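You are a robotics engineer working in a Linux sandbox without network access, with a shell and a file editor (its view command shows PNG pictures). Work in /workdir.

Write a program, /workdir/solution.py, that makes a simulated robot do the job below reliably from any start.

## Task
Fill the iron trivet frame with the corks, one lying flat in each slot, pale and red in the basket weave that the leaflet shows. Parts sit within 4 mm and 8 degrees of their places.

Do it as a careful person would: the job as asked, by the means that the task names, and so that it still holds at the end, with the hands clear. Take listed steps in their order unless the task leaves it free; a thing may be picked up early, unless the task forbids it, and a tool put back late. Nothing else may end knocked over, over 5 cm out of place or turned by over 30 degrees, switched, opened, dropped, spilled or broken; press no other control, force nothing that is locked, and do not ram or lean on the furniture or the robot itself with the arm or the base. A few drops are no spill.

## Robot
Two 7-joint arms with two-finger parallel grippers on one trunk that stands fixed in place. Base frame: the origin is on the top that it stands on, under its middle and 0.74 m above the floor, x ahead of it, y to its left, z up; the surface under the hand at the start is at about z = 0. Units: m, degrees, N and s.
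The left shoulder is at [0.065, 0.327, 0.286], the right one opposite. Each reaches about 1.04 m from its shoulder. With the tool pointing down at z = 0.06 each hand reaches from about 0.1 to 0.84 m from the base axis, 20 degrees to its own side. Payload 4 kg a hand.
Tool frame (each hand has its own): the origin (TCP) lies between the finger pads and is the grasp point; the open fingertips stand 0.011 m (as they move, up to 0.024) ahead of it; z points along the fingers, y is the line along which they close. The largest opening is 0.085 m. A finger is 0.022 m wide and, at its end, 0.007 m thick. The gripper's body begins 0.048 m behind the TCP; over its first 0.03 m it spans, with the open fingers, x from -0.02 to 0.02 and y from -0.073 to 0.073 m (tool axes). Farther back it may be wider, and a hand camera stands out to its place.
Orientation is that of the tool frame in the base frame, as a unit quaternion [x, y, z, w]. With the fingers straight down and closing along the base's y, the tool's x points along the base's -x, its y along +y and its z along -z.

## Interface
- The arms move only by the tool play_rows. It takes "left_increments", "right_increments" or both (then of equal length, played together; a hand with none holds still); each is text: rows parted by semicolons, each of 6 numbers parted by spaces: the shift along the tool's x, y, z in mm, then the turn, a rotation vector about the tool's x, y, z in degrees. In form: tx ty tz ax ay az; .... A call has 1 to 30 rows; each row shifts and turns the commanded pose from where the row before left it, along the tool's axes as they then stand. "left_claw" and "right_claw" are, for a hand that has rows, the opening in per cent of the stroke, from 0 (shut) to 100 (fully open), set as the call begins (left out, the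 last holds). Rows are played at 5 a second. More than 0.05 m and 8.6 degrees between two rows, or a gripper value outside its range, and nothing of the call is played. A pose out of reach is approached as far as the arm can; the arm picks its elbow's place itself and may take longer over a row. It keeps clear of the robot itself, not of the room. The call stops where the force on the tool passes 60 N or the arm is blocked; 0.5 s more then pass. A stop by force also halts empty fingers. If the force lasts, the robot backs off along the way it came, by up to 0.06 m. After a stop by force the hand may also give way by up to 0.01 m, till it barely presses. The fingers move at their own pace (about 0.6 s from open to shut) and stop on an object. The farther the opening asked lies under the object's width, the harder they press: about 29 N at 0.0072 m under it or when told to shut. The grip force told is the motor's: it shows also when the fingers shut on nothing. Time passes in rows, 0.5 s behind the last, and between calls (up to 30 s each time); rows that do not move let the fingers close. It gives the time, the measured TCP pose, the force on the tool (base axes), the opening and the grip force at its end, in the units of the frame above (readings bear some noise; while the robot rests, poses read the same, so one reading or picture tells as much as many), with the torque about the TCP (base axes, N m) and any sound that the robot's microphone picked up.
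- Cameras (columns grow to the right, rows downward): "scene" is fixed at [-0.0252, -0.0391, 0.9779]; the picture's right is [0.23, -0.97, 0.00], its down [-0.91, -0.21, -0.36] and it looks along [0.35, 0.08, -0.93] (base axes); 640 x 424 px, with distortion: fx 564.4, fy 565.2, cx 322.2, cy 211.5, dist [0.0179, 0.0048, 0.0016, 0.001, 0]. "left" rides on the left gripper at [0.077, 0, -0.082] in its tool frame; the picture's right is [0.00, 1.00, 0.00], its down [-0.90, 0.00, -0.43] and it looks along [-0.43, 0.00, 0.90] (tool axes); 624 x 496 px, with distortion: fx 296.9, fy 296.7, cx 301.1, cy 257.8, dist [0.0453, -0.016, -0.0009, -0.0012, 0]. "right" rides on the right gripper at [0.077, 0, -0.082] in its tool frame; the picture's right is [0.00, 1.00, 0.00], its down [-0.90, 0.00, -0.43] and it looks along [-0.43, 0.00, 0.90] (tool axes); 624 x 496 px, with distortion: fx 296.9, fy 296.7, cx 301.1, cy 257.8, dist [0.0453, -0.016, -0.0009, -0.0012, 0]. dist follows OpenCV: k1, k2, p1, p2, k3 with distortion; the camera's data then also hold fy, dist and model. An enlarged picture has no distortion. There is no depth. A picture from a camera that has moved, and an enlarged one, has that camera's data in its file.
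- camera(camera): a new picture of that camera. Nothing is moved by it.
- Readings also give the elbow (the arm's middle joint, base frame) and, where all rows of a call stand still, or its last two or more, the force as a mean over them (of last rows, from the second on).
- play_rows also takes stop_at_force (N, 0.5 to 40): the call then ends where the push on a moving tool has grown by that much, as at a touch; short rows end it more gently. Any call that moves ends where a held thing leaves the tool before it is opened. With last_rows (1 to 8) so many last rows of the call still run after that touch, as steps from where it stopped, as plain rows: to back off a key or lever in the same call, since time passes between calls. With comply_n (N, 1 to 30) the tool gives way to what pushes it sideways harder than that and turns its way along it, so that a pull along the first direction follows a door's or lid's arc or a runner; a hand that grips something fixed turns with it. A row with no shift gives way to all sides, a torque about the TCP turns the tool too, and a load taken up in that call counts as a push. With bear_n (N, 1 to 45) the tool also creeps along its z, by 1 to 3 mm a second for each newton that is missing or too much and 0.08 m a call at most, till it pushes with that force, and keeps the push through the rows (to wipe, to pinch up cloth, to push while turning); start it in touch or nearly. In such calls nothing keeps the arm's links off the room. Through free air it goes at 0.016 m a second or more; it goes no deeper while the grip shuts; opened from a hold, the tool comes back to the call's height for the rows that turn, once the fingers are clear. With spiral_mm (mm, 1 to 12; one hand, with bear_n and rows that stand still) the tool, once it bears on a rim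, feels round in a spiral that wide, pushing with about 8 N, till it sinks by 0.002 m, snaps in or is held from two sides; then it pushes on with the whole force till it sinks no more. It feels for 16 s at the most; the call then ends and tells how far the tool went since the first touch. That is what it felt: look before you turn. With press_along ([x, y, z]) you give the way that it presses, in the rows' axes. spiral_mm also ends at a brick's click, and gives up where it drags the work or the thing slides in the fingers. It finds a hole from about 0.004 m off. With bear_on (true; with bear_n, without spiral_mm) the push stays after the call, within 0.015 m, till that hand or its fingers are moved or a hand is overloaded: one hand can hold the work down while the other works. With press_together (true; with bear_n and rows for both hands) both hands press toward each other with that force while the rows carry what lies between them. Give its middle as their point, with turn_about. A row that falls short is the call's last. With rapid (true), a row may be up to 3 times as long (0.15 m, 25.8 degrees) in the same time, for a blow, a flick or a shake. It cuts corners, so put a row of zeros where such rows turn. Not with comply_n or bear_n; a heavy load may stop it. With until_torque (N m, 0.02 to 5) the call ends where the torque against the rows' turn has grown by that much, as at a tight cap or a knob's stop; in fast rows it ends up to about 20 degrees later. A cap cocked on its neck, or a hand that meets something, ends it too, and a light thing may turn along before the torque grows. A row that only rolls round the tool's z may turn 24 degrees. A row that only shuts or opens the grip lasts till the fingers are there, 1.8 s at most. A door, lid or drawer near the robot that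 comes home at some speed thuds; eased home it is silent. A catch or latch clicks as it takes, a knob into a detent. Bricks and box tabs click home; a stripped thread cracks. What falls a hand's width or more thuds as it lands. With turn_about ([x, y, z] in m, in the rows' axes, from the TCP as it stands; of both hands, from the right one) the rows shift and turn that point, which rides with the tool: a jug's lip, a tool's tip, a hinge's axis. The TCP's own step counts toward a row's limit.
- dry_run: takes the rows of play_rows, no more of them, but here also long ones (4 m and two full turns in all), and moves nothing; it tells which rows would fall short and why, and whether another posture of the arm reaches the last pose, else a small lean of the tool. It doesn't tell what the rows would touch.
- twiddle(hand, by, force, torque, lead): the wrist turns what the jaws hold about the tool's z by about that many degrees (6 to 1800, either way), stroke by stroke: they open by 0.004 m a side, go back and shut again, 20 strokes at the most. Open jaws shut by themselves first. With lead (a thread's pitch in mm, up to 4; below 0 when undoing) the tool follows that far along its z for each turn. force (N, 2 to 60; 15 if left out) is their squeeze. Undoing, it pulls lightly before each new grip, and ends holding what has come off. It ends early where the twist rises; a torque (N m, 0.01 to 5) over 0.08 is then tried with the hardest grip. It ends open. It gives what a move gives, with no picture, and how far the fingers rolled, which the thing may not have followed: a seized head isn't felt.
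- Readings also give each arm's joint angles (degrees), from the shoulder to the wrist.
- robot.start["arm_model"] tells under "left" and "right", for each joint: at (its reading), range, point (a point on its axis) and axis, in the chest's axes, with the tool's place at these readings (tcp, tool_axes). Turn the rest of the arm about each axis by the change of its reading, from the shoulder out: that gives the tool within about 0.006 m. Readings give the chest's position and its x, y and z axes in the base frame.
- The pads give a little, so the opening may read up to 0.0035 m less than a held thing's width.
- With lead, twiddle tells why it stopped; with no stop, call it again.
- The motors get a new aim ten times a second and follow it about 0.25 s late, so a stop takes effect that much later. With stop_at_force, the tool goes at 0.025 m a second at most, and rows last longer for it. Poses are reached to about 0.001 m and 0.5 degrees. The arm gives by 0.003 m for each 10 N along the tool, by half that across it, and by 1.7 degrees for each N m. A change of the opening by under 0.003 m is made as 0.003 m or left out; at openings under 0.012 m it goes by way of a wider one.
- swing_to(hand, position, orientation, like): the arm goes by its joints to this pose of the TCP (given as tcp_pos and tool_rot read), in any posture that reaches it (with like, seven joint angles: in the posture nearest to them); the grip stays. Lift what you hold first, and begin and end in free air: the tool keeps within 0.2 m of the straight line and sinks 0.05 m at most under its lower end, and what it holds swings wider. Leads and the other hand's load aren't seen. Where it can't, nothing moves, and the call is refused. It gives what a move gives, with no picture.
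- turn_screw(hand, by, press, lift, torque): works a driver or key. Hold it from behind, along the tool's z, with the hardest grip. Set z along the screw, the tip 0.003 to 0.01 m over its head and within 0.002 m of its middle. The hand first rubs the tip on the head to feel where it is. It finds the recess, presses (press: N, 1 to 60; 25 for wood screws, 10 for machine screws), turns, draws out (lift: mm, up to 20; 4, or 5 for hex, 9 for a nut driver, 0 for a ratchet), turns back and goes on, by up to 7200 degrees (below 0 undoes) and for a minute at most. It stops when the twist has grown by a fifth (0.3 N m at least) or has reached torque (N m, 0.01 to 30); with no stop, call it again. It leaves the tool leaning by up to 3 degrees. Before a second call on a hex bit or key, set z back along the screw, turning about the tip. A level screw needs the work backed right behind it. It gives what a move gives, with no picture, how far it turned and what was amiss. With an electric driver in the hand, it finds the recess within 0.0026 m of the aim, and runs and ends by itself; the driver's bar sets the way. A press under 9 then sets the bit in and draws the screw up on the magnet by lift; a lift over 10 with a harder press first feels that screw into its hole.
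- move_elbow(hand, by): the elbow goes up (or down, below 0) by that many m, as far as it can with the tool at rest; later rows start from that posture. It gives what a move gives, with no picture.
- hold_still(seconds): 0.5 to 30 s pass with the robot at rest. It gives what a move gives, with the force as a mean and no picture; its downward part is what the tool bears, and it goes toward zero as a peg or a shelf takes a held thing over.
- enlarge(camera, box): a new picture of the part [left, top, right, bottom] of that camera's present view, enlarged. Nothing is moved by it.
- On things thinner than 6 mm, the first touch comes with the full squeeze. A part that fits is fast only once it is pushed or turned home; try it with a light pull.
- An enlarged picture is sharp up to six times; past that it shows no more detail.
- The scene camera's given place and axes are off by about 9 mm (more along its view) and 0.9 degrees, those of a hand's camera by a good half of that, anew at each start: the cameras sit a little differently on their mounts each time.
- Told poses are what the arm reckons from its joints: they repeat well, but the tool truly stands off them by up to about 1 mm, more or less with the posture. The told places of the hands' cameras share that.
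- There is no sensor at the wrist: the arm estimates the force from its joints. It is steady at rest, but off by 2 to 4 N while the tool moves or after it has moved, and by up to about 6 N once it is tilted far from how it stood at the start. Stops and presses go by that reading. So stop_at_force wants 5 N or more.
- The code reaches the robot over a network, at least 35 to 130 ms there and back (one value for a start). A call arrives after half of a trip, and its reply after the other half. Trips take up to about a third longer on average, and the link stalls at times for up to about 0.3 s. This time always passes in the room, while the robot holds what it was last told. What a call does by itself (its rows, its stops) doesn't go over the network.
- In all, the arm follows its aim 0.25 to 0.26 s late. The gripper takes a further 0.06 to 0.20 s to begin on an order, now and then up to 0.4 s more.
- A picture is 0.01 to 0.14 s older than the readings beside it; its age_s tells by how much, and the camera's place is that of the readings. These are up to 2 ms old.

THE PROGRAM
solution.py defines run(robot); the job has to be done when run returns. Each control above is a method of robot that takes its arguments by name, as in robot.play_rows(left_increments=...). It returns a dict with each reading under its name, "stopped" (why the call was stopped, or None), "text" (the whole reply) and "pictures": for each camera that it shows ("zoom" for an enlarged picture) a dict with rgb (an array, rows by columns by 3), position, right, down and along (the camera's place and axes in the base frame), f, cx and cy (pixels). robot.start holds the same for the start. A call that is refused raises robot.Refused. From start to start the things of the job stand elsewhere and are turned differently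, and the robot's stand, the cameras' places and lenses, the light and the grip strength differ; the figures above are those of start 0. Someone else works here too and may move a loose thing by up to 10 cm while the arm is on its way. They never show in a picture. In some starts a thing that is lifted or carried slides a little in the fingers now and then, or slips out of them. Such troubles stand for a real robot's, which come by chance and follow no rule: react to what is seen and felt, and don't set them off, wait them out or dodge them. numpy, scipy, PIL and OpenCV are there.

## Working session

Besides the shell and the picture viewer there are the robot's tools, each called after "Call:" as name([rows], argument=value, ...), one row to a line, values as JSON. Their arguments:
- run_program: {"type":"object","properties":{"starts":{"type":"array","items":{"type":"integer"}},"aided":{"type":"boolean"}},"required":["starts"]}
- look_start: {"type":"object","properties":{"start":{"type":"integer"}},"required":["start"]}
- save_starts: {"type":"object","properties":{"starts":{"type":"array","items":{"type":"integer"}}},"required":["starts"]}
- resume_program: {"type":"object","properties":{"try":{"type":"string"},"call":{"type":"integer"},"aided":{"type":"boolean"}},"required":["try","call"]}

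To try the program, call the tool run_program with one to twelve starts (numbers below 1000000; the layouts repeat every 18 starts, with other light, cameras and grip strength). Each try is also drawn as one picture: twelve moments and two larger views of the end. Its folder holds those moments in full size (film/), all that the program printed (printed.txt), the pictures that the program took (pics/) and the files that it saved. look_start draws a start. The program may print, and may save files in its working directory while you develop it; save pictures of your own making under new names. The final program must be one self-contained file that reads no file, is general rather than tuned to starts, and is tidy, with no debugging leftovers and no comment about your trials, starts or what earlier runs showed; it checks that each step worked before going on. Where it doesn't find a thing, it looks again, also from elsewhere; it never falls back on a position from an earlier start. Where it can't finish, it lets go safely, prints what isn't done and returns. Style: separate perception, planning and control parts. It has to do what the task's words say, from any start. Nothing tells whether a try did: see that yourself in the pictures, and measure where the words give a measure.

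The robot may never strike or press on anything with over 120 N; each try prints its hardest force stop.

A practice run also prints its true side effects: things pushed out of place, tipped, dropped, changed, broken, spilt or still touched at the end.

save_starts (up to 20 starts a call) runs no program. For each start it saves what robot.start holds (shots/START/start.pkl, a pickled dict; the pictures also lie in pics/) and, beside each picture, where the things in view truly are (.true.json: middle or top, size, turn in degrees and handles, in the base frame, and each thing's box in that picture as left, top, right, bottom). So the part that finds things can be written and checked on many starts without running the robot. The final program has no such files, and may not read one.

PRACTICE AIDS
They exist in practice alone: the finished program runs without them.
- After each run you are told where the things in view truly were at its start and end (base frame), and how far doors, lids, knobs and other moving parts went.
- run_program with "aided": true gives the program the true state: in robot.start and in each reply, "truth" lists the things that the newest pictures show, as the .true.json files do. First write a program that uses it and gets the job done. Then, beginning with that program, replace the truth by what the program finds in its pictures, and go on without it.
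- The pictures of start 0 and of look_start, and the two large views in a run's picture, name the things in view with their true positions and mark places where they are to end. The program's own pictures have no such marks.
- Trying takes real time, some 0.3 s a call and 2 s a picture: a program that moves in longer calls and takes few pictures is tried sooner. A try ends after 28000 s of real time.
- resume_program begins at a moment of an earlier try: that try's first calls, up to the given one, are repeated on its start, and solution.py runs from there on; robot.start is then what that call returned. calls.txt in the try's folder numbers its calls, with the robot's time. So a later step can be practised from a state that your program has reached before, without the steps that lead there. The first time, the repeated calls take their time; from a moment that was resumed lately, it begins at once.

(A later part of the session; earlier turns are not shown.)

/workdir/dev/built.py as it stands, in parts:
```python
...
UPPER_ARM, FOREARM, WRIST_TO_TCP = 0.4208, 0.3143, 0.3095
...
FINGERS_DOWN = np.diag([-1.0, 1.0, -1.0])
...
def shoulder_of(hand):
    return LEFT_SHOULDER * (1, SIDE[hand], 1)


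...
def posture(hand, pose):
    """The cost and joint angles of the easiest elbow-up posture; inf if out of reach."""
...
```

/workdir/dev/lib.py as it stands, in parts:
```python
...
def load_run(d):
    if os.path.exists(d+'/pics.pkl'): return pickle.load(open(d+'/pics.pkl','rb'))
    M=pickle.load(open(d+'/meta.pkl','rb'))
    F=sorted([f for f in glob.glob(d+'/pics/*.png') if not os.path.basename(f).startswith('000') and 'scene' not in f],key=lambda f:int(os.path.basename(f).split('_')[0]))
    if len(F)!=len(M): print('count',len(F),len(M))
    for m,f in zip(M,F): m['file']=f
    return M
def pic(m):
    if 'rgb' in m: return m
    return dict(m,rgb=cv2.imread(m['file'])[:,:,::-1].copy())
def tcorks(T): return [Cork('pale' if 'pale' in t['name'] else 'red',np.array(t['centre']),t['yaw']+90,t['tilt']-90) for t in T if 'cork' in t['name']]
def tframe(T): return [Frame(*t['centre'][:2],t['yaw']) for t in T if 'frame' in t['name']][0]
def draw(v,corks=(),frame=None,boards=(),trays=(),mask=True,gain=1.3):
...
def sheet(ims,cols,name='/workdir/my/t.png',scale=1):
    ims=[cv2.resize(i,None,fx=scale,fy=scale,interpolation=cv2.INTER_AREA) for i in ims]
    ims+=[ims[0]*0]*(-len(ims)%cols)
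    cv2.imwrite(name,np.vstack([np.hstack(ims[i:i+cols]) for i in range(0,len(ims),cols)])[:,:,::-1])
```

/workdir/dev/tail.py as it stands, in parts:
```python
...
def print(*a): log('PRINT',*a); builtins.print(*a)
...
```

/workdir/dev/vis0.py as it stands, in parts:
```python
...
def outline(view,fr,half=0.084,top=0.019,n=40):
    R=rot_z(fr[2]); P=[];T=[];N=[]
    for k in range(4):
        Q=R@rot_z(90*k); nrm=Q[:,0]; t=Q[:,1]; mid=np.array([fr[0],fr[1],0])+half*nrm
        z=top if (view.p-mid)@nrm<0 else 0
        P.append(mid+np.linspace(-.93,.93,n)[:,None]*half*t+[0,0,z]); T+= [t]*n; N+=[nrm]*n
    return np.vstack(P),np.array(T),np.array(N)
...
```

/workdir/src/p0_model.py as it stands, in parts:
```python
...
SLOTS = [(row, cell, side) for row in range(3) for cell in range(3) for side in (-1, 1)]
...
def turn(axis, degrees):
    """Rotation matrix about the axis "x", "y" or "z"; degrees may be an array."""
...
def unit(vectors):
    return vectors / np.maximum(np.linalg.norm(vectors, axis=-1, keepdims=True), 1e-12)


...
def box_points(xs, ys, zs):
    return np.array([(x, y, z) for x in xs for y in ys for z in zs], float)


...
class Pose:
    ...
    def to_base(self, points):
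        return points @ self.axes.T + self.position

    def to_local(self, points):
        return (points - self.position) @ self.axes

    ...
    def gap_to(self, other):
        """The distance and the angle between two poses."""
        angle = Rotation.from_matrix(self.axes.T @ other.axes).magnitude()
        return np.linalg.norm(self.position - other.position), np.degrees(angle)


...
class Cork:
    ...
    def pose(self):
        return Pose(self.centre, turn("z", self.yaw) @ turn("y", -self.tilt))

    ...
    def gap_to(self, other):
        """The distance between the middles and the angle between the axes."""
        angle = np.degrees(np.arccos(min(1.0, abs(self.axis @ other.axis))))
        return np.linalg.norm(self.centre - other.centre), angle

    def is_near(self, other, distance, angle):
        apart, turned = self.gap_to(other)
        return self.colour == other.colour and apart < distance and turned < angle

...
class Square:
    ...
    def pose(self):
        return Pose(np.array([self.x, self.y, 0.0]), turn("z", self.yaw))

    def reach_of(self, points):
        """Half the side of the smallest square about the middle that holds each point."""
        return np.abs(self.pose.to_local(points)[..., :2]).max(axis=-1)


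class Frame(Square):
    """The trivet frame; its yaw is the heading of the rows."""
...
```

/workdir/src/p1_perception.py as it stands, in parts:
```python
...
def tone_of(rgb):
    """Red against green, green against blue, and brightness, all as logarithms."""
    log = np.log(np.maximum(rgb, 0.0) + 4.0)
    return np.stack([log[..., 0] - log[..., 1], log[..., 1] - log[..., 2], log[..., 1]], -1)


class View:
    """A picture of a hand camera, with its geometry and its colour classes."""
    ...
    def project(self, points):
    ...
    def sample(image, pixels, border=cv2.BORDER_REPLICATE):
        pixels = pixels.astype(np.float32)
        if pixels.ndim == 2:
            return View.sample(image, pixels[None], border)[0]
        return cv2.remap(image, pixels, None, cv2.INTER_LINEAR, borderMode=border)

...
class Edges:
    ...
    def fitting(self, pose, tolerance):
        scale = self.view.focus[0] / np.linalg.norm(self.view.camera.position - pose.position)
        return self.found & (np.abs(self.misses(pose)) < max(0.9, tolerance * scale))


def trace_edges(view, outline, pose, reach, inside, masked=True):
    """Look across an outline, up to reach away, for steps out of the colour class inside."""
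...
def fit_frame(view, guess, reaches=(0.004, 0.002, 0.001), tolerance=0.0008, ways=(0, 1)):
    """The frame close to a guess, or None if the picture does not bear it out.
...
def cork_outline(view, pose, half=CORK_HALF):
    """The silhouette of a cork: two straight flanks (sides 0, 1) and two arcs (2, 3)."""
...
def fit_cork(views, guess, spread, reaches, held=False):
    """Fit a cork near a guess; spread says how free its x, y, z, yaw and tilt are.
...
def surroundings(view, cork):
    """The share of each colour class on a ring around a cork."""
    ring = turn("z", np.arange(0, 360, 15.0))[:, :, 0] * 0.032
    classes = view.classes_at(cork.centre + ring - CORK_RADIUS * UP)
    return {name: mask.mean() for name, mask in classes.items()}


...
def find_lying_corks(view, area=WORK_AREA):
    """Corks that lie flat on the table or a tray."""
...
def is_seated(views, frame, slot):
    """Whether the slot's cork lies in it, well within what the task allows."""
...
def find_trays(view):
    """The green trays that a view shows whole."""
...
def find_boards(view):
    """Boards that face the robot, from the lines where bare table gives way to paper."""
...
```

```bash
cd /workdir; sed -n 150,260p runs/008_start0/log.txt | cut -c1-420; echo ------; grep -v "pic \|letgo" runs/008_start3/log.txt | cut -c1-420; cat dev/lib.py; cat dev/make.py; ls runs/008_start0 runs/008_start0/film
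```

```text
 475.8    pic 76 look_from<_stereo_views
 478.4    pic 77 look_from<_stereo_views
 478.4 STATE frame [282.7  45.1  91.5] filled 15 covered set() trays [array([269., 293.,   3.]), array([ 273., -223.,    6.])] boards [array([488., 527.,  -2., 447.]), array([468., 102.,  -4., 221.])] loose Counter({'pale': 4, 'red': 1}) [('pale', array([454., 969.,  11.]), 66, 0, np.float64(0.65)), ('pale', array([436., 838.,  11.]), 90, 0, np.float64(0.65))]
 478.4   swing failed pos [183. 365. 108.] yaw -94 lean 0 [79.9 68.8  0.  24.8 -0.  86.3  5.8] [  65.8   40.6    0.9   69.     9.    82.2 -142.2] refused: it found no way there; nothing moved
 484.0   swing failed pos [183. 365. 108.] yaw -94 lean 0 [79.9 68.8  0.  24.8 -0.  86.3  5.8] [  65.9   37.7    1.4   59.3    8.7   94.5 -139.9] refused: it found no way there; nothing moved
 484.0 PRINT Setback: refused: it found no way there; nothing moved.
 484.0 INSPECT_FRAME ()
 497.2    pic 78 look_from<_stereo_views
 499.7    pic 79 look_from<_stereo_views
 499.7 STATE frame [282.6  47.6  91.5] filled 14 covered {(0, 1, -1)} trays [array([269., 293.,   3.]), array([ 273., -223.,    6.])] boards [array([488., 527.,  -2., 447.]), array([468., 102.,  -4., 221.])] loose Counter({'pale': 6, 'red': 2}) [('red', array([336.,  36.,  17.]), 2, 7, np.float64(0.82)), ('pale', array([334.,  87.,  39.]), 0, 2, np.float64(0.62)), ('pale', array([231.,   6.,  39.]), 3, 6, np.float64(
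 508.8    pic 80 push_caught_cork<step
 508.8    pic 81 look_again<push_caught_cork
 515.3 INSPECT_FRAME ()
 522.2    pic 82 look_from<_stereo_views
 524.7    pic 83 look_from<_stereo_views
 524.7 STATE frame [281.9  46.8  91.5] filled 14 covered {(1, 1, 1)} trays [array([269., 293.,   3.]), array([ 273., -223.,    6.])] boards [array([488., 527.,  -2., 447.]), array([468., 102.,  -4., 221.])] loose Counter({'pale': 5, 'red': 1}) [('pale', array([271.,  47.,  24.]), 91, 9, np.float64(0.64)), ('pale', array([454., 969.,  11.]), 66, 0, np.float64(0.65)), ('pale', array([436., 838.,  11.]), 90, 0, np.float
 540.4    pic 84 push_caught_cork<step
 540.4    pic 85 look_again<push_caught_cork
 540.4 PRINT Setback: the cork is not where it was seen.
 541.5 INSPECT_FRAME ()
 547.6    pic 86 look_from<_stereo_views
 550.2    pic 87 look_from<_stereo_views
 550.2 STATE frame [282.9  45.2  91.5] filled 14 covered {(1, 0, 1)} trays [array([269., 293.,   3.]), array([ 273., -223.,    6.])] boards [array([488., 527.,  -2., 447.]), array([468., 102.,  -4., 221.])] loose Counter({'pale': 4, 'red': 2}) [('red', array([284.,   8.,  23.]), 4, 13, np.float64(0.68)), ('pale', array([454., 969.,  11.]), 66, 0, np.float64(0.65)), ('pale', array([436., 838.,  11.]), 90, 0, np.float6
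 565.3    pic 88 push_caught_cork<step
 565.3    pic 89 look_again<push_caught_cork
 571.9 INSPECT_FRAME ()
 576.6    pic 90 look_from<_stereo_views
 579.2    pic 91 look_from<_stereo_views
 579.2 STATE frame [282.8  47.6  91.5] filled 15 covered set() trays [array([269., 293.,   3.]), array([ 273., -223.,    6.])] boards [array([488., 527.,  -2., 447.]), array([468., 102.,  -4., 221.])] loose Counter({'pale': 5, 'red': 1}) [('pale', array([231.,   6.,  38.]), 182, 0, np.float64(0.62)), ('pale', array([454., 969.,  11.]), 66, 0, np.float64(0.65)), ('pale', array([436., 838.,  11.]), 90, 0, np.float64(0.
 588.5    pic 92 look_again<pick
 588.5 PRINT Setback: the cork is not where it was seen.
 588.5 INSPECT_FRAME ()
 595.9    pic 93 look_from<_stereo_views
 598.4    pic 94 look_from<_stereo_views
 598.4 STATE frame [281.9  46.5  91.5] filled 15 covered set() trays [array([269., 293.,   3.]), array([ 273., -223.,    6.])] boards [array([488., 527.,  -2., 447.]), array([468., 102.,  -4., 221.])] loose Counter({'pale': 4, 'red': 1}) [('pale', array([454., 969.,  11.]), 66, 0, np.float64(0.65)), ('pale', array([436., 838.,  11.]), 90, 0, np.float64(0.65))]
 598.4 PARK right
 630.2    pic 95 look_from<calibrate
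 633.8    pic 96 look_from<calibrate
 637.6    pic 97 look_from<calibrate
 637.6 CAL (array([-4.2,  0.2,  4.8]), [0.59, -0.15, 0.09], Frame(x=np.float64(0.28294834576882666), y=np.float64(0.04620825692240861), yaw=np.float64(90.17855413427931)))
 644.9    pic 98 look_again<pick
 644.9 PICK left red [185. 365.  16.] ends pos [186. 377.  32.] yaw 85 lean 38 off [-0.  0. 20.] cost 3.4 sup 1.00 err [0.8 0.2 0. ]
 651.0   cannot follow pos [231.  59.  40.] yaw 90 lean 0
 651.0   cannot follow pos [231.  59.  40.] yaw 90 lean 0
 656.7    pic 99 measure_load<seat
 658.7    pic 100 measure_load<seat
 660.1   letgo pos [231.  60.  53.] yaw -90 lean 0 inhand [-1.6 -0.8 18.7] z 34.9 w 0.046 F [-0.2, -1.3, 1.2]
 662.5    pic 101 seat<g
 662.5 SEATED (2, 1, 1) (array([-1.,  1.,  0.]), 90)
 693.8    pic 102 look_again<pick
 693.8 PRINT Setback: the cork is not where it was seen.
 695.0 INSPECT_FRAME ()
 703.8    pic 103 look_from<_stereo_views
 706.2    pic 104 look_from<_stereo_views
 706.2 STATE frame [282.9  46.5  90.2] filled 16 covered set() trays [array([269., 293.,   3.]), array([ 273., -223.,    6.])] boards [array([488., 527.,  -2., 447.]), array([468., 102.,  -4., 221.])] loose Counter({'pale': 3}) [('pale', array([454., 969.,  11.]), 66, 0, np.float64(0.65))]
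 716.7    pic 105 look_again<pick
 716.7 PICK left pale [327. 373.  16.] ends pos [331. 373.  36.] yaw 175 lean -10 off [-0.  0. 20.] cost 0.7 sup 1.00 err [-0.7 -0.   0.2]
 727.2    pic 106 measure_load<seat
 729.1    pic 107 measure_load<seat
 730.5   letgo pos [243.  98.  53.] yaw -180 lean -0 inhand [-0.2 -0.5 18.6] z 34.0 w 0.046 F [-0.9, -1.8, 1.5]
 732.9    pic 108 seat<g
 732.9 SEATED (2, 2, -1) (array([ 0., -0.,  0.]), 90)
 738.4    pic 109 look_again<pick
 738.4 PICK left pale [ 274. -304.   16.] ends pos [ 274. -304.   38.] yaw -174 lean 0 off [-0. -0. 22.] cost 1.0 sup 1.00 err [-0.9 -0.   0.2]
 750.2    pic 110 measure_load<seat
 752.0    pic 111 measure_load<seat
 753.5   letgo pos [217.  98.  53.] yaw -179 lean -0 inhand [-0.3 -0.5 22.1] z 30.8 w 0.046 F [1.3, -1.6, 2.2]
 755.9    pic 112 seat<g
 755.9 SEATED (2, 2, 1) (array([ 0., -0.,  0.]), 90)
 755.9 INSPECT_FRAME ()
 762.4    pic 113 look_from<_stereo_views
 765.4    pic 114 look_from<_stereo_views
 765.4 STATE frame [282.9  45.8  90.2] filled 16 covered {(1, 0, 1), (0, 1, 1)} trays [array([269., 293.,   3.]), array([ 273., -223.,    6.])] boards [array([488., 527.,  -2., 447.]), array([468., 102.,  -4., 221.])] loose Counter({'red': 2, 'pale': 1}) [('red', array([335.,  59.,  19.]), 180, -8, np.float64(1.0)), ('red', array([283.,   8.,  21.]), 1, 6, np.float64(0.74)), ('pale', array([454., 969.,  11.]), 66, 0,
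 774.9    pic 115 push_caught_cork<step
 774.9    pic 116 look_again<push_caught_cork
 781.5 INSPECT_FRAME ()
 797.4    pic 117 look_from<_stereo_views
 800.3    pic 118 look_from<_stereo_views
 800.3 STATE frame [283.1  46.4  90.2] filled 18 covered set() trays [array([269., 293.,   3.]), array([ 273., -223.,    6.])] boards [array([488., 527.,  -2., 447.]), array([468., 102.,  -4., 221.])] loose Counter({'pale': 1}) [('pale', array([454., 969.,  11.]), 66, 0, np.float64(0.65))]
 800.3 PARK left
 819.1 PRINT Done: a cork lies flat in each slot.
 819.1 cpu 65.760215695 pics 119
 819.1 PRINT TRUTH worst mm/deg [1.4 2. ] n 15 clock 819.1
------
   0.0 SURVEY ()
   2.7 PARK left
  10.9 STATE frame [323.3 503.6  90.3] filled 0 covered set() trays [array([255., 787.,  72.]), array([263., 263.,   6.])] boards [array([508., 774.,   6., 312.]), array([554., -59.,   0., 484.])] loose Counter({'pale': 11, 'red': 8}) [('pale', array([463., 988.,  11.]), 90, 0, np.float64(0.67))]
  10.9 PARK right
  39.0 CAL (array([-2.7,  1. , -1. ]), [-0.11, 0.23, -0.18], Frame(x=np.float64(0.32477590777390264), y=np.float64(0.5014299697238893), yaw=np.float64(90.42711941957205)))
  43.9 PICK left pale [259. 784.  16.] ends pos [259. 784.  36.] yaw -32 lean 0 off [-0. -0. 20.] cost 0.0 sup 1.00 err [ 0.4 -0.1  0. ]
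  61.9 SEATED (0, 0, -1) (array([1., 1., 0.]), 90)
  66.1 PICK left pale [284. 856.  16.] ends pos [284. 856.  36.] yaw -99 lean -0 off [-0. -0. 20.] cost 0.0 sup 1.00 err [-0.1 -0.2  0.1]
  82.4 SEATED (0, 0, 1) (array([0., 1., 0.]), 90)
  86.3 PICK left red [302. 688.  16.] ends pos [302. 692.  36.] yaw -94 lean -10 off [ 0. -0. 20.] cost 0.7 sup 0.94 err [-0.8  0.4 -0. ]
 101.2 SEATED (0, 1, -1) (array([0., 0., 0.]), 90)
 105.7 PICK left red [327. 760.  16.] ends pos [327. 760.  36.] yaw -13 lean 0 off [ 0. -0. 20.] cost 0.0 sup 1.00 err False
 122.2 SEATED (0, 1, 1) None
 126.5 PICK left pale [352. 832.  16.] ends pos [352. 832.  36.] yaw -26 lean 0 off [-0. -0. 20.] cost 0.0 sup 1.00 err [0.4 0.2 0.1]
 142.8 SEATED (0, 2, -1) (array([-1., -0.,  0.]), 90)
 152.7 PICK left pale [191. 807.  16.] ends pos [191. 807.  36.] yaw -115 lean 0 off [ 0. -0. 20.] cost 0.0 sup 0.98 err [-0.1  0.3  0.1]
 168.9 SEATED (0, 2, 1) (array([-0.,  1.,  0.]), 90)
 172.9 PICK left red [216. 879.  16.] ends pos [216. 879.  36.] yaw -117 lean 0 off [-0.  0. 20.] cost 0.0 sup 0.98 err [-0.3 -0.1  0. ]
 190.6 SEATED (1, 0, -1) (array([0., 0., 0.]), 90)
 196.5 PICK left red [342. 191.  16.] ends pos [342. 191.  36.] yaw 101 lean 0 off [ 0.  0. 20.] cost 0.5 sup 1.00 err [-0.3  0.3  0.1]
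 212.6 SEATED (1, 0, 1) (array([0., 0., 0.]), 90)
 216.2 PICK left pale [334. 267.  16.] ends pos [334. 267.  36.] yaw 5 lean 0 off [ 0.  0. 20.] cost 0.8 sup 1.00 err [0.1 1.  0.1]
 233.7 SEATED (1, 1, -1) (array([0., 0., 0.]), 90)
 237.8 PICK left pale [326. 342.  16.] ends pos [329. 342.  36.] yaw 172 lean -10 off [ 0.  0. 20.] cost 0.7 sup 1.00 err False
 252.6 SEATED (1, 1, 1) None
 258.8 PICK left red [199. 177.  16.] ends pos [200. 170.  35.] yaw 96 lean -20 off [ 0.  0. 20.] cost 1.3 sup 0.94 err [0.9 0.6 0.1]
 276.6 PRINT Setback: the cork is not seen lying flat in its slot.
 277.6 INSPECT_FRAME ()
 288.1 STATE frame [324.3 501.4  90.4] filled 11 covered set() trays [array([255., 787.,  72.]), array([263., 263.,   6.])] boards [array([508., 774.,   6., 312.]), array([554., -59.,   0., 484.])] loose Counter({'pale': 5, 'red': 1}) [('pale', array([463., 988.,  11.]), 90, 0, np.float64(0.67))]
 300.2 PICK left red [190. 252.  16.] ends pos [197. 251.  35.] yaw 173 lean -20 off [-0.  0. 20.] cost 2.1 sup 0.96 err [-0.7  0.6  0.1]
 316.2 SEATED (1, 2, 1) (array([-0.,  1.,  0.]), 90)
 319.8 PICK left pale [262. 259.  16.] ends pos [265. 260.  36.] yaw -173 lean -10 off [ 0. -0. 20.] cost 1.1 sup 1.00 err [-0.2  0.3  0.1]
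 337.8 SEATED (2, 0, -1) (array([-0.,  1.,  0.]), 90)
 343.5 PICK left pale [255. 335.  16.] ends pos [258. 326.  33.] yaw -69 lean 30 off [ 0. -0. 20.] cost 1.6 sup 1.00 err [ 0.8 -0.1  0.1]
 359.7 SEATED (2, 0, 1) (array([1., 0., 0.]), 90)
 373.3 PRINT Setback: the cork is not where it was seen.
 374.4 INSPECT_FRAME ()
 382.6 STATE frame [324.1 500.9  90.4] filled 11 covered {(0, 1, -1), (2, 0, -1), (1, 1, 1)} trays [array([255., 787.,  72.]), array([263., 263.,   6.])] boards [array([508., 774.,   6., 312.]), array([554., -59.,   0., 484.])] loose Counter({'pale': 4, 'red': 1}) [('red', array([376., 489.,  16.]), 0, -2, np.float64(0.88)), ('pale', array([312., 501.,  24.]), 92, -4, np.float64(0.88)), ('pale', array([286., 448.,  2
 410.0 INSPECT_FRAME ()
 416.4 STATE frame [324.6 501.6  90.4] filled 14 covered set() trays [array([255., 787.,  72.]), array([263., 263.,   6.])] boards [array([508., 774.,   6., 312.]), array([554., -59.,   0., 484.])] loose Counter({'pale': 2}) []
 428.2 PICK left pale [270. 184.  16.] ends pos [273. 184.  36.] yaw -173 lean -10 off [-0.  0. 20.] cost 1.9 sup 1.00 err [-0.2 -0.3 -0. ]
 444.2 SEATED (2, 2, -1) (array([-0.,  0.,  0.]), 90)
 452.9 PICK left pale [182. 328.  16.] ends pos [183. 342.  30.] yaw 87 lean 45 off [-0.  0. 20.] cost 2.8 sup 1.00 err False
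 459.0   cannot follow pos [260. 553.  40.] yaw -180 lean 0
 459.0   cannot follow pos [260. 553.  40.] yaw -180 lean 0
 469.0 SEATED (2, 2, 1) None
 469.0 EXAMINE ((0.2551000714302063, 0.7872999906539917),)
 488.5 STATE frame [325.7 502.3  90.4] filled 16 covered set() trays [array([263., 263.,   6.]), array([260., 783.,  72.])] boards [array([508., 774.,   6., 312.]), array([554., -59.,   0., 484.])] loose Counter({'red': 2}) []
 493.6 PICK left red [235. 712.  16.] ends pos [235. 712.  36.] yaw -15 lean 0 off [-0. -0. 20.] cost 0.1 sup 1.00 err [ 0. -0. -0.]
 509.7 SEATED (2, 1, -1) (array([0., 0., 0.]), 90)
 515.4 PICK left red [166. 735.  16.] ends pos [166. 735.  36.] yaw -108 lean 0 off [ 0. -0. 20.] cost 0.1 sup 0.96 err [-0.9  0.1  0.1]
 533.0 SEATED (2, 1, 1) (array([1., 0., 0.]), 90)
 533.0 INSPECT_FRAME ()
 540.2 STATE frame [324.2 500.9  90.5] filled 14 covered {(2, 0, 1), (2, 2, -1), (2, 1, -1), (2, 2, 1)} trays [array([263., 263.,   6.]), array([260., 783.,  72.])] boards [array([508., 774.,   6., 312.]), array([554., -59.,   0., 484.])] loose Counter({'pale': 4, 'red': 1}) [('red', array([273., 488.,  21.]), -1, -7, np.float64(0.93)), ('pale', array([260., 554.,  23.]), 88, 7, np.float64(0.9)), ('pale', array([286.
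 564.3 INSPECT_FRAME ()
 572.0 STATE frame [324.7 501.6  90.4] filled 18 covered set() trays [array([263., 263.,   6.]), array([260., 783.,  72.])] boards [array([508., 774.,   6., 312.]), array([554., -59.,   0., 484.])] loose Counter({'pale': 1}) [('pale', array([279., 408.,  29.]), 180, 3, np.float64(0.61))]
 572.0 PARK left
 579.8 PRINT Done: a cork lies flat in each slot.
 579.8 cpu 36.081177644 pics 94
 579.8 PRINT TRUTH worst mm/deg [1.4 2. ] n 15 clock 579.8
import glob,pickle,os,sys,time,json,numpy as np,cv2
src=''.join(open(f).read() for f in sorted(glob.glob('/workdir/src/p*.py')))
open('/workdir/dev/built.py','w').write(src)
from built import *
np.set_printoptions(precision=2,suppress=True,linewidth=200)
def load_run(d):
    if os.path.exists(d+'/pics.pkl'): return pickle.load(open(d+'/pics.pkl','rb'))
    M=pickle.load(open(d+'/meta.pkl','rb'))
    F=sorted([f for f in glob.glob(d+'/pics/*.png') if not os.path.basename(f).startswith('000') and 'scene' not in f],key=lambda f:int(os.path.basename(f).split('_')[0]))
    if len(F)!=len(M): print('count',len(F),len(M))
    for m,f in zip(M,F): m['file']=f
    return M
def pic(m):
    if 'rgb' in m: return m
    return dict(m,rgb=cv2.imread(m['file'])[:,:,::-1].copy())
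def tcorks(T): return [Cork('pale' if 'pale' in t['name'] else 'red',np.array(t['centre']),t['yaw']+90,t['tilt']-90) for t in T if 'cork' in t['name']]
def tframe(T): return [Frame(*t['centre'][:2],t['yaw']) for t in T if 'frame' in t['name']][0]
def draw(v,corks=(),frame=None,boards=(),trays=(),mask=True,gain=1.3):
    im=np.clip(v.rgb*gain,0,255).astype(np.uint8).copy()
    if mask:
        cv2.drawContours(im,cv2.findContours((v.free>0).astype(np.uint8),cv2.RETR_LIST,cv2.CHAIN_APPROX_NONE)[0],-1,(0,128,255),1)
    def dots(P,c):
        for u in v.project(P): cv2.circle(im,tuple(int(k) for k in np.round(u*16)),8,c,-1,cv2.LINE_AA,4)
    for c in corks: dots(c.pose.to_base(cork_outline(v,c.pose).points),(0,255,255) if c.colour=='pale' else (0,255,0))
    if frame: dots(frame.pose.to_base(frame_outline(v,frame.pose).points),(255,0,255))
    for b in boards: dots(b.foot.to_base(box_points([0],np.linspace(-1,1,80)*b.half_width,[0])),(255,0,0))
    for t in trays:
        s=np.linspace(-1,1,30)*TRAY_HALF; dots(t.pose.to_base(np.r_[box_points(s,(-TRAY_HALF,TRAY_HALF),[0.01]),box_points((-TRAY_HALF,TRAY_HALF),s,[0.01])]),(255,255,0))
    return im
def sheet(ims,cols,name='/workdir/my/t.png',scale=1):
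    ims=[cv2.resize(i,None,fx=scale,fy=scale,interpolation=cv2.INTER_AREA) for i in ims]
    ims+=[ims[0]*0]*(-len(ims)%cols)
    cv2.imwrite(name,np.vstack([np.hstack(ims[i:i+cols]) for i in range(0,len(ims),cols)])[:,:,::-1])
import glob,sys
src=''.join(open(f).read() for f in sorted(glob.glob('/workdir/src/p*.py')))
for t in sys.argv[1:]: src+='\n\n'+open(f'/workdir/dev/{t}.py').read()
open('/workdir/solution.py','w').write(src)
print(len(src.splitlines()),'lines')
runs/008_start0:
calls.txt
film
film.png
log.txt
meta.pkl
pics
printed.txt
solution.py

runs/008_start0/film:
00_0s.png
01_50s.png
02_73s.png
03_107s.png
04_148s.png
05_206s.png
06_258s.png
07_369s.png
08_509s.png
09_690s.png
10_774s.png
11_819s.png
```

View /workdir/runs/008_start0/film.png

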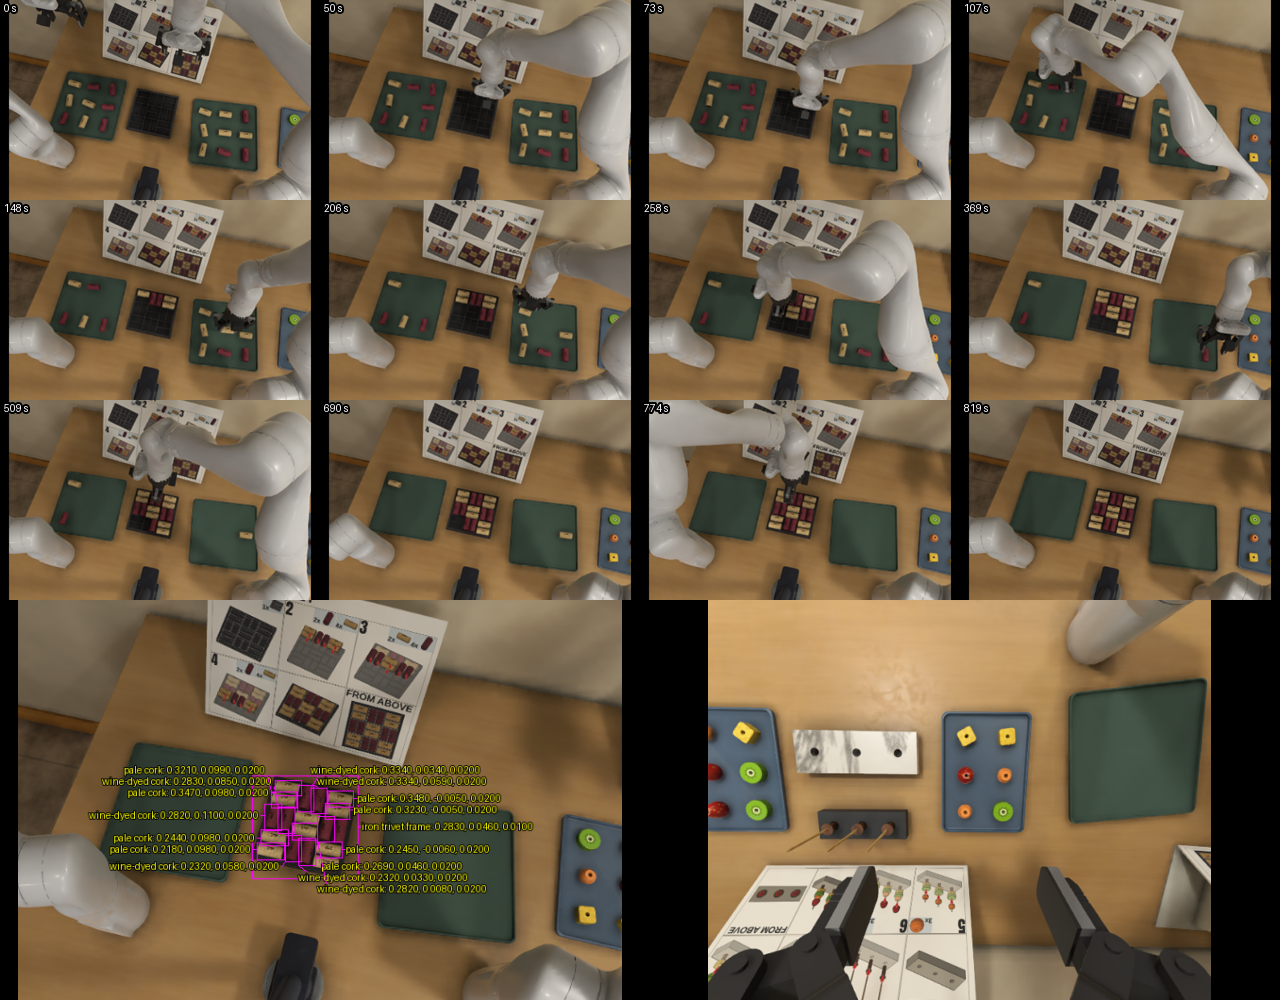

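```bash
cd /workdir/dev; cat > t20.py <<'E'
from lib import *
M=load_run('/workdir/runs/008_start0'); M3=load_run('/workdir/runs/008_start3')
ims=[]
for m in (M[0],M[1],M3[0],M3[1]):
    v=View(pic(m),m['width'],m['mount'],m['tone']); C=find_lying_corks(v)
    T=tcorks(m['truth'])
    print([(c.colour[0],round(c.support,2),tuple(np.round(c.centre[:2]*1e3))) if c.support<0.8 else round(float(c.support),2) for c in C])
    ims.append(draw(v,C,boards=find_boards(v),trays=find_trays(v)))
sheet(ims,2)
E
python3 t20.py
```

```text
[1.0, 0.98, 0.96, 0.96, 0.96, 0.96, 0.94, 0.83, ('r', np.float64(0.73), (np.float64(339.0), np.float64(222.0))), ('p', np.float64(0.69), (np.float64(345.0), np.float64(139.0))), ('p', np.float64(0.65), (np.float64(454.0), np.float64(969.0))), ('p', np.float64(0.65), (np.float64(436.0), np.float64(838.0)))]
[1.0, 1.0, 1.0, 1.0, 0.98, 0.96, 0.94, 0.94, 0.87, 0.83, 0.81, 0.81, 0.81, ('p', np.float64(0.79), (np.float64(265.0), np.float64(366.0))), ('r', np.float64(0.75), (np.float64(352.0), np.float64(-289.0))), ('r', np.float64(0.73), (np.float64(343.0), np.float64(220.0))), ('p', np.float64(0.73), (np.float64(336.0), np.float64(377.0))), ('p', np.float64(0.67), (np.float64(125.0), np.float64(-291.0)))]
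[1.0, 1.0, 1.0, 1.0, 1.0, 1.0, 1.0, 1.0, 1.0, 0.98, 0.94, 0.92, 0.9, 0.87, 0.85, 0.85, 0.81, ('p', np.float64(0.71), (np.float64(352.0), np.float64(842.0))), ('r', np.float64(0.71), (np.float64(195.0), np.float64(177.0))), ('p', np.float64(0.67), (np.float64(463.0), np.float64(988.0)))]
[1.0, 1.0, 1.0, 1.0, 0.98, 0.88, ('p', np.float64(0.77), (np.float64(326.0), np.float64(340.0))), ('p', np.float64(0.69), (np.float64(254.0), np.float64(338.0))), ('p', np.float64(0.65), (np.float64(334.0), np.float64(281.0)))]
```

View /workdir/my/t.png

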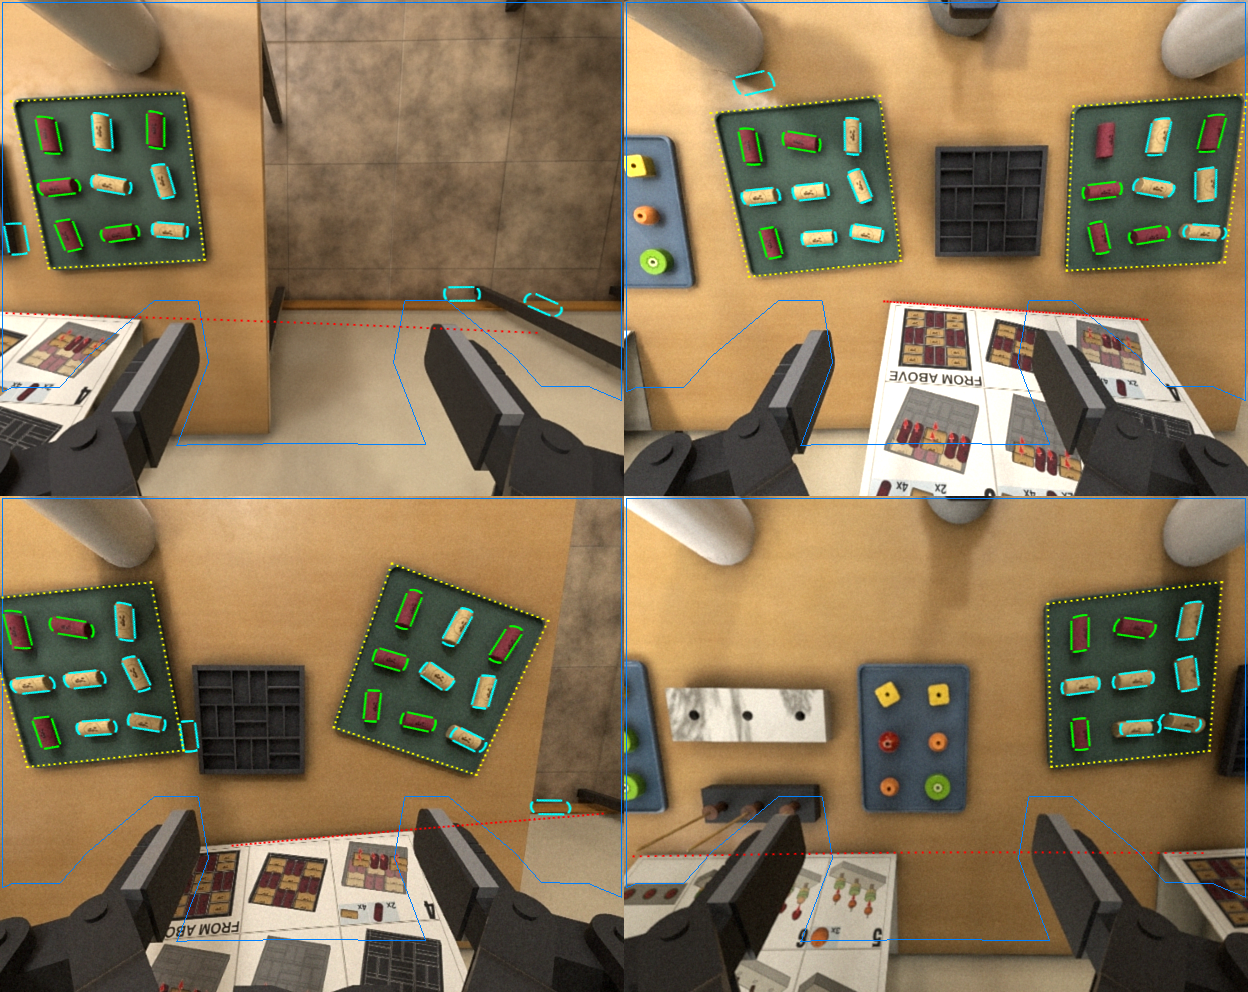

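```bash
cd /workdir/dev; cat > t21.py <<'E'
from lib import *
def tone(v,c):
    toward = unit(c.pose.to_local(v.camera.position) * (0, 1, 1)); aside = np.cross((1.0, 0.0, 0.0), toward)
    patch = box_points(np.linspace(-0.019, 0.019, 9), (-0.007, -0.0035, 0, 0.0035, 0.007), [0.009])
    P = c.pose.to_base(patch @ np.array([(1.0, 0.0, 0.0), aside, toward]))
    t=tone_of(v.sample(v.smooth,v.project(P)))-v.table_tone
    return np.median(t,axis=0)
R=[];F=[]
for d in ['008_start0','008_start3','006_start1','006_start12','006_start13','006_start14']:
    M=load_run('/workdir/runs/'+d)
    n=0
    for m in M:
        if 'tag' in m and 'measure' in m['tag']: continue
        if not m.get('truth'): continue
        n+=1
        if n>14: break
        v=View(pic(m),m.get('width',0.085),m.get('mount'),m.get('tone')); T=tcorks(m['truth']); f=tframe(m['truth'])
        C=[c for c in find_lying_corks(v) if c.colour=='pale' and f.reach_of(c.centre)>0.085]
        tr=find_trays(v)
        for c in C:
            real=any(c.is_near(t,0.02,20) for t in T)
            ontray=surroundings(v,c)['tray']>0.42
            if real: R.append(np.r_[tone(v,c),c.support])
            elif not ontray: F.append(np.r_[tone(v,c),c.support]); print(d,n,np.round(c.centre*1e3),F[-1])
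R=np.array(R);print(len(R),'\n',np.percentile(R,[0,1,5,50,95,99,100],axis=0))
E
time python3 t21.py
```

```text
008_start0 1 [345. 139.  11.] [ 0.    0.02 -1.17  0.69]
008_start0 1 [454. 969.  11.] [ 0.11  0.27 -0.44  0.65]
008_start0 1 [436. 838.  11.] [-0.05 -0.15 -0.44  0.65]
008_start0 2 [ 125. -291.   11.] [-0.01 -0.04 -0.37  0.67]
008_start0 13 [605. -95.  11.] [-0.01 -0.01 -0.07  0.69]
008_start3 1 [347. 405.  11.] [ 0.02  0.05 -0.97  0.87]
008_start3 1 [463. 988.  11.] [ 0.14  0.33 -0.44  0.67]
124 
 [[-0.11 -0.12 -0.23  0.65]
 [-0.11 -0.12 -0.21  0.65]
 [-0.11 -0.1  -0.01  0.69]
 [-0.08 -0.05  0.23  0.94]
 [-0.04  0.02  0.44  1.  ]
 [-0.03  0.04  0.63  1.  ]
 [-0.02  0.05  0.68  1.  ]]
real	1m2.776s
user	0m57.883s
sys	0m5.350s
```

```bash
cd /workdir/dev; cat > t22.py <<'E'
from lib import *
def show(name,p,yaw,lean):
    pose=Pose(np.array(p)/1e3,turn('z',yaw)@FINGERS_DOWN@turn('y',lean)); c,q=posture('right',pose)
    qq=q*np.array([1,1,-1,1,-1,1,-1]); up=turn('z',qq[0])@turn('y',qq[1]); el=shoulder_of('right')+UPPER_ARM*up[:,2]; w=pose.position-WRIST_TO_TCP*pose.axes[:,2]
    print(name,'cost %.1f'%c,q,'elbow',el,np.hypot(*el[:2]).round(3),'wrist',w,'to other shoulder',np.hypot(*(w-shoulder_of('left'))[:2]).round(3))
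show('ok',(189,289,108),-92,0);show('ok',(189,289,38),-92,0);show('ok',(194,213,106),-86,0);show('ok',(258,366,106),-77,10);show('no',(183,365,108),-94,0);show('no',(183,361,110),86,-10)
E
python3 t22.py; grep -n "swing_to" ../runs/008_start0/calls.txt | head -5 | cut -c1-400; sed -n 1,12p ../runs/008_start0/calls.txt | cut -c1-300
```

```text
ok cost 0.0 [78.23 53.94  0.   57.71  0.   68.34  9.77] elbow [0.13 0.   0.53] 0.129 wrist [0.19 0.29 0.42] to other shoulder 0.135
ok cost 0.0 [78.23 58.76  0.   61.12  0.   60.12  9.77] elbow [0.13 0.02 0.5 ] 0.135 wrist [0.19 0.29 0.35] to other shoulder 0.135
ok cost 0.0 [76.14 44.53  0.   78.27  0.   57.2  17.86] elbow [ 0.13 -0.04  0.59] 0.138 wrist [0.19 0.21 0.42] to other shoulder 0.178
ok cost 0.0 [71.92 61.94  0.   41.48 -5.54 68.08 32.77] elbow [0.18 0.02 0.48] 0.177 wrist [0.27 0.31 0.41] to other shoulder 0.211
no cost 1.3 [79.96 68.75  0.   25.05  0.   86.2   6.04] elbow [0.13 0.06 0.44] 0.14 wrist [0.18 0.36 0.42] to other shoulder 0.128
no cost 2.1 [  88.13   58.13   23.27   52.43  -23.82   63.22 -161.77] elbow [0.07 0.03 0.51] 0.077 wrist [0.18 0.31 0.41] to other shoulder 0.121
3:3 16.9 s swing_to
6:6 20.5 s swing_to
9:9 26.8 s swing_to
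12:12 30.4 s swing_to
15:15 33.8 s swing_to
1 1.4 s play_rows
2 2.5 s play_rows
3 16.9 s swing_to
4 17.9 s play_rows
5 17.9 s camera
6 20.5 s swing_to
7 21.5 s play_rows
8 21.6 s camera
9 26.8 s swing_to
10 27.7 s play_rows
11 27.8 s camera
12 30.4 s swing_to
```

```bash
cd /workdir/dev; cat > t23.py <<'E'
from lib import *
ims=[]
for d in ('008_start0','008_start3'):
  M=load_run('/workdir/runs/'+d)
  for k,m in enumerate(M):
    if m['tag']!='seat<g': continue
    v=View(pic(m),m['width'],m['mount'],m['tone']); f=Frame(*m['frame']); f=fit_frame(v,f,ways=()) or f
    slot=min(set(SLOTS)-m['filled'],key=lambda s:np.linalg.norm((f.seat(s).centre-v.tool.position)[:2]))
    seat=f.seat(slot); cork = fit_cork([v], seat, (0.002, 0.002, 0.0003, 3.0, 0.1), (0.0025, 0.0015, 0.0008))
    e=trace_edges(v,cork_outline(v,cork.pose),cork.pose,0.0008,cork.colour); ft=e.fitting(cork.pose,0.0006)
    print(d,k,slot,seat.colour,seat.pose.to_local(cork.centre)*1e3,'%.1f sup %.2f'%(cork.gap_to(seat)[1],cork.support),np.array([ft[e.outline.sides==s].mean() for s in range(4)]),is_seated([v],f,slot))
    if not is_seated([v],f,slot):
        u=v.project(seat.centre).astype(int); im=draw(v,[cork],f,gain=1.8); ims.append(cv2.resize(im[u[1]-80:u[1]+80,u[0]-100:u[0]+100],None,fx=4,fy=4,interpolation=cv2.INTER_CUBIC))
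sheet(ims,2)
E
python3 t23.py
```

```text
008_start0 8 (0, 0, -1) pale [-0.06 -0.36  0.06] 0.0 sup 1.00 [1. 1. 1. 1.] True
008_start0 12 (0, 0, 1) pale [ 0.57 -0.45  0.05] 0.1 sup 1.00 [1. 1. 1. 1.] True
008_start0 16 (0, 1, -1) red [ 0.41  0.39 -0.01] 0.3 sup 1.00 [1. 1. 1. 1.] True
008_start0 20 (0, 1, 1) red [ 0.58 -0.37 -0.05] 0.4 sup 0.81 [0.69 1.   1.   1.  ] True
008_start0 24 (0, 2, -1) pale [-0.54  0.02 -0.01] 1.6 sup 0.92 [0.69 1.   1.   1.  ] True
008_start0 28 (0, 2, 1) pale [ 0.36 -0.14 -0.02] 0.3 sup 0.87 [0.56 1.   1.   1.  ] True
008_start0 32 (1, 0, -1) red [-0.11 -0.19  0.01] 1.2 sup 0.79 [0.75 0.56 1.   1.  ] True
008_start0 36 (1, 0, 1) red [ 0.94 -0.15 -0.01] 0.0 sup 0.81 [1.   0.38 1.   1.  ] True
008_start0 40 (1, 1, -1) pale [0.54 0.95 0.03] 0.3 sup 0.92 [0.75 1.   1.   1.  ] True
008_start0 44 (1, 1, 1) pale [ 0.04  0.77 -0.03] 0.1 sup 1.00 [1. 1. 1. 1.] True
008_start0 48 (1, 2, -1) red [-0.28  0.31  0.02] 0.1 sup 1.00 [1. 1. 1. 1.] True
008_start0 54 (1, 2, 1) red [ 0.53 -0.96  0.  ] 0.5 sup 1.00 [0.94 1.   1.   1.  ] True
008_start0 58 (2, 0, -1) pale [ 0.14 -0.59  0.06] 1.0 sup 1.00 [1. 1. 1. 1.] True
008_start0 62 (2, 0, 1) pale [-0.51  0.15  0.01] 1.0 sup 0.98 [0.94 1.   1.   1.  ] True
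008_start0 68 (2, 1, -1) red [-0.18  0.12  0.01] 0.8 sup 0.85 [1.  0.5 1.  1. ] True
008_start0 101 (2, 1, 1) red [-0.36  0.11 -0.06] 0.1 sup 0.69 [1. 0. 1. 1.] True
008_start0 108 (2, 2, -1) pale [-0.32 -0.42  0.06] 0.1 sup 0.90 [0.69 1.   1.   1.  ] True
008_start0 112 (2, 2, 1) pale [ 0.11  0.45 -0.04] 0.1 sup 1.00 [1. 1. 1. 1.] True
008_start3 8 (0, 0, -1) pale [ 1.   -0.03  0.06] 0.1 sup 1.00 [1. 1. 1. 1.] True
008_start3 12 (0, 0, 1) pale [ 0.52 -0.07  0.09] 0.2 sup 0.90 [0.75 1.   1.   1.  ] True
008_start3 16 (0, 1, -1) red [-0.3  -0.02 -0.03] 0.1 sup 1.00 [1. 1. 1. 1.] True
008_start3 20 (0, 1, 1) red [ 0.02 -1.16 -0.  ] 0.3 sup 1.00 [1. 1. 1. 1.] True
008_start3 24 (0, 2, -1) pale [-0.81 -0.37  0.  ] 0.1 sup 1.00 [1. 1. 1. 1.] True
008_start3 28 (0, 2, 1) pale [0.05 0.73 0.03] 0.1 sup 1.00 [1. 1. 1. 1.] True
008_start3 32 (1, 0, -1) red [-0.23 -0.51 -0.02] 0.2 sup 0.96 [0.88 1.   1.   1.  ] True
008_start3 36 (1, 0, 1) red [-0.15 -0.35 -0.04] 0.7 sup 0.88 [0.88 0.81 1.   1.  ] True
008_start3 40 (1, 1, -1) pale [-0.15  0.12 -0.01] 0.4 sup 0.77 [0.25 1.   1.   1.  ] True
008_start3 44 (1, 1, 1) pale [-0.37  0.18  0.01] 1.0 sup 1.00 [1. 1. 1. 1.] True
008_start3 48 (1, 2, -1) red [-0.78  0.08 -0.01] 3.2 sup 0.56 [0.75 0.06 1.   0.7 ] False
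008_start3 54 (1, 2, 1) red [-0.06 -1.    0.01] 0.7 sup 0.92 [0.88 0.94 1.   1.  ] True
008_start3 58 (2, 0, -1) pale [-0.29 -0.14  0.05] 0.1 sup 1.00 [1. 1. 1. 1.] True
008_start3 62 (2, 0, 1) pale [ 0.39 -0.53  0.08] 0.0 sup 1.00 [1. 1. 1. 1.] True
008_start3 73 (2, 2, -1) pale [ 0.39 -0.22  0.07] 0.1 sup 0.92 [0.75 1.   1.   1.  ] True
008_start3 77 (2, 2, 1) pale [-0.26 -0.15  0.06] 0.0 sup 1.00 [1. 1. 1. 1.] True
008_start3 83 (2, 1, -1) red [-0.41  0.12  0.02] 0.3 sup 0.94 [0.94 0.88 1.   1.  ] True
008_start3 87 (2, 1, 1) red [ 0.61 -0.7  -0.07] 0.3 sup 0.98 [0.88 1.   1.   1.  ] True
```

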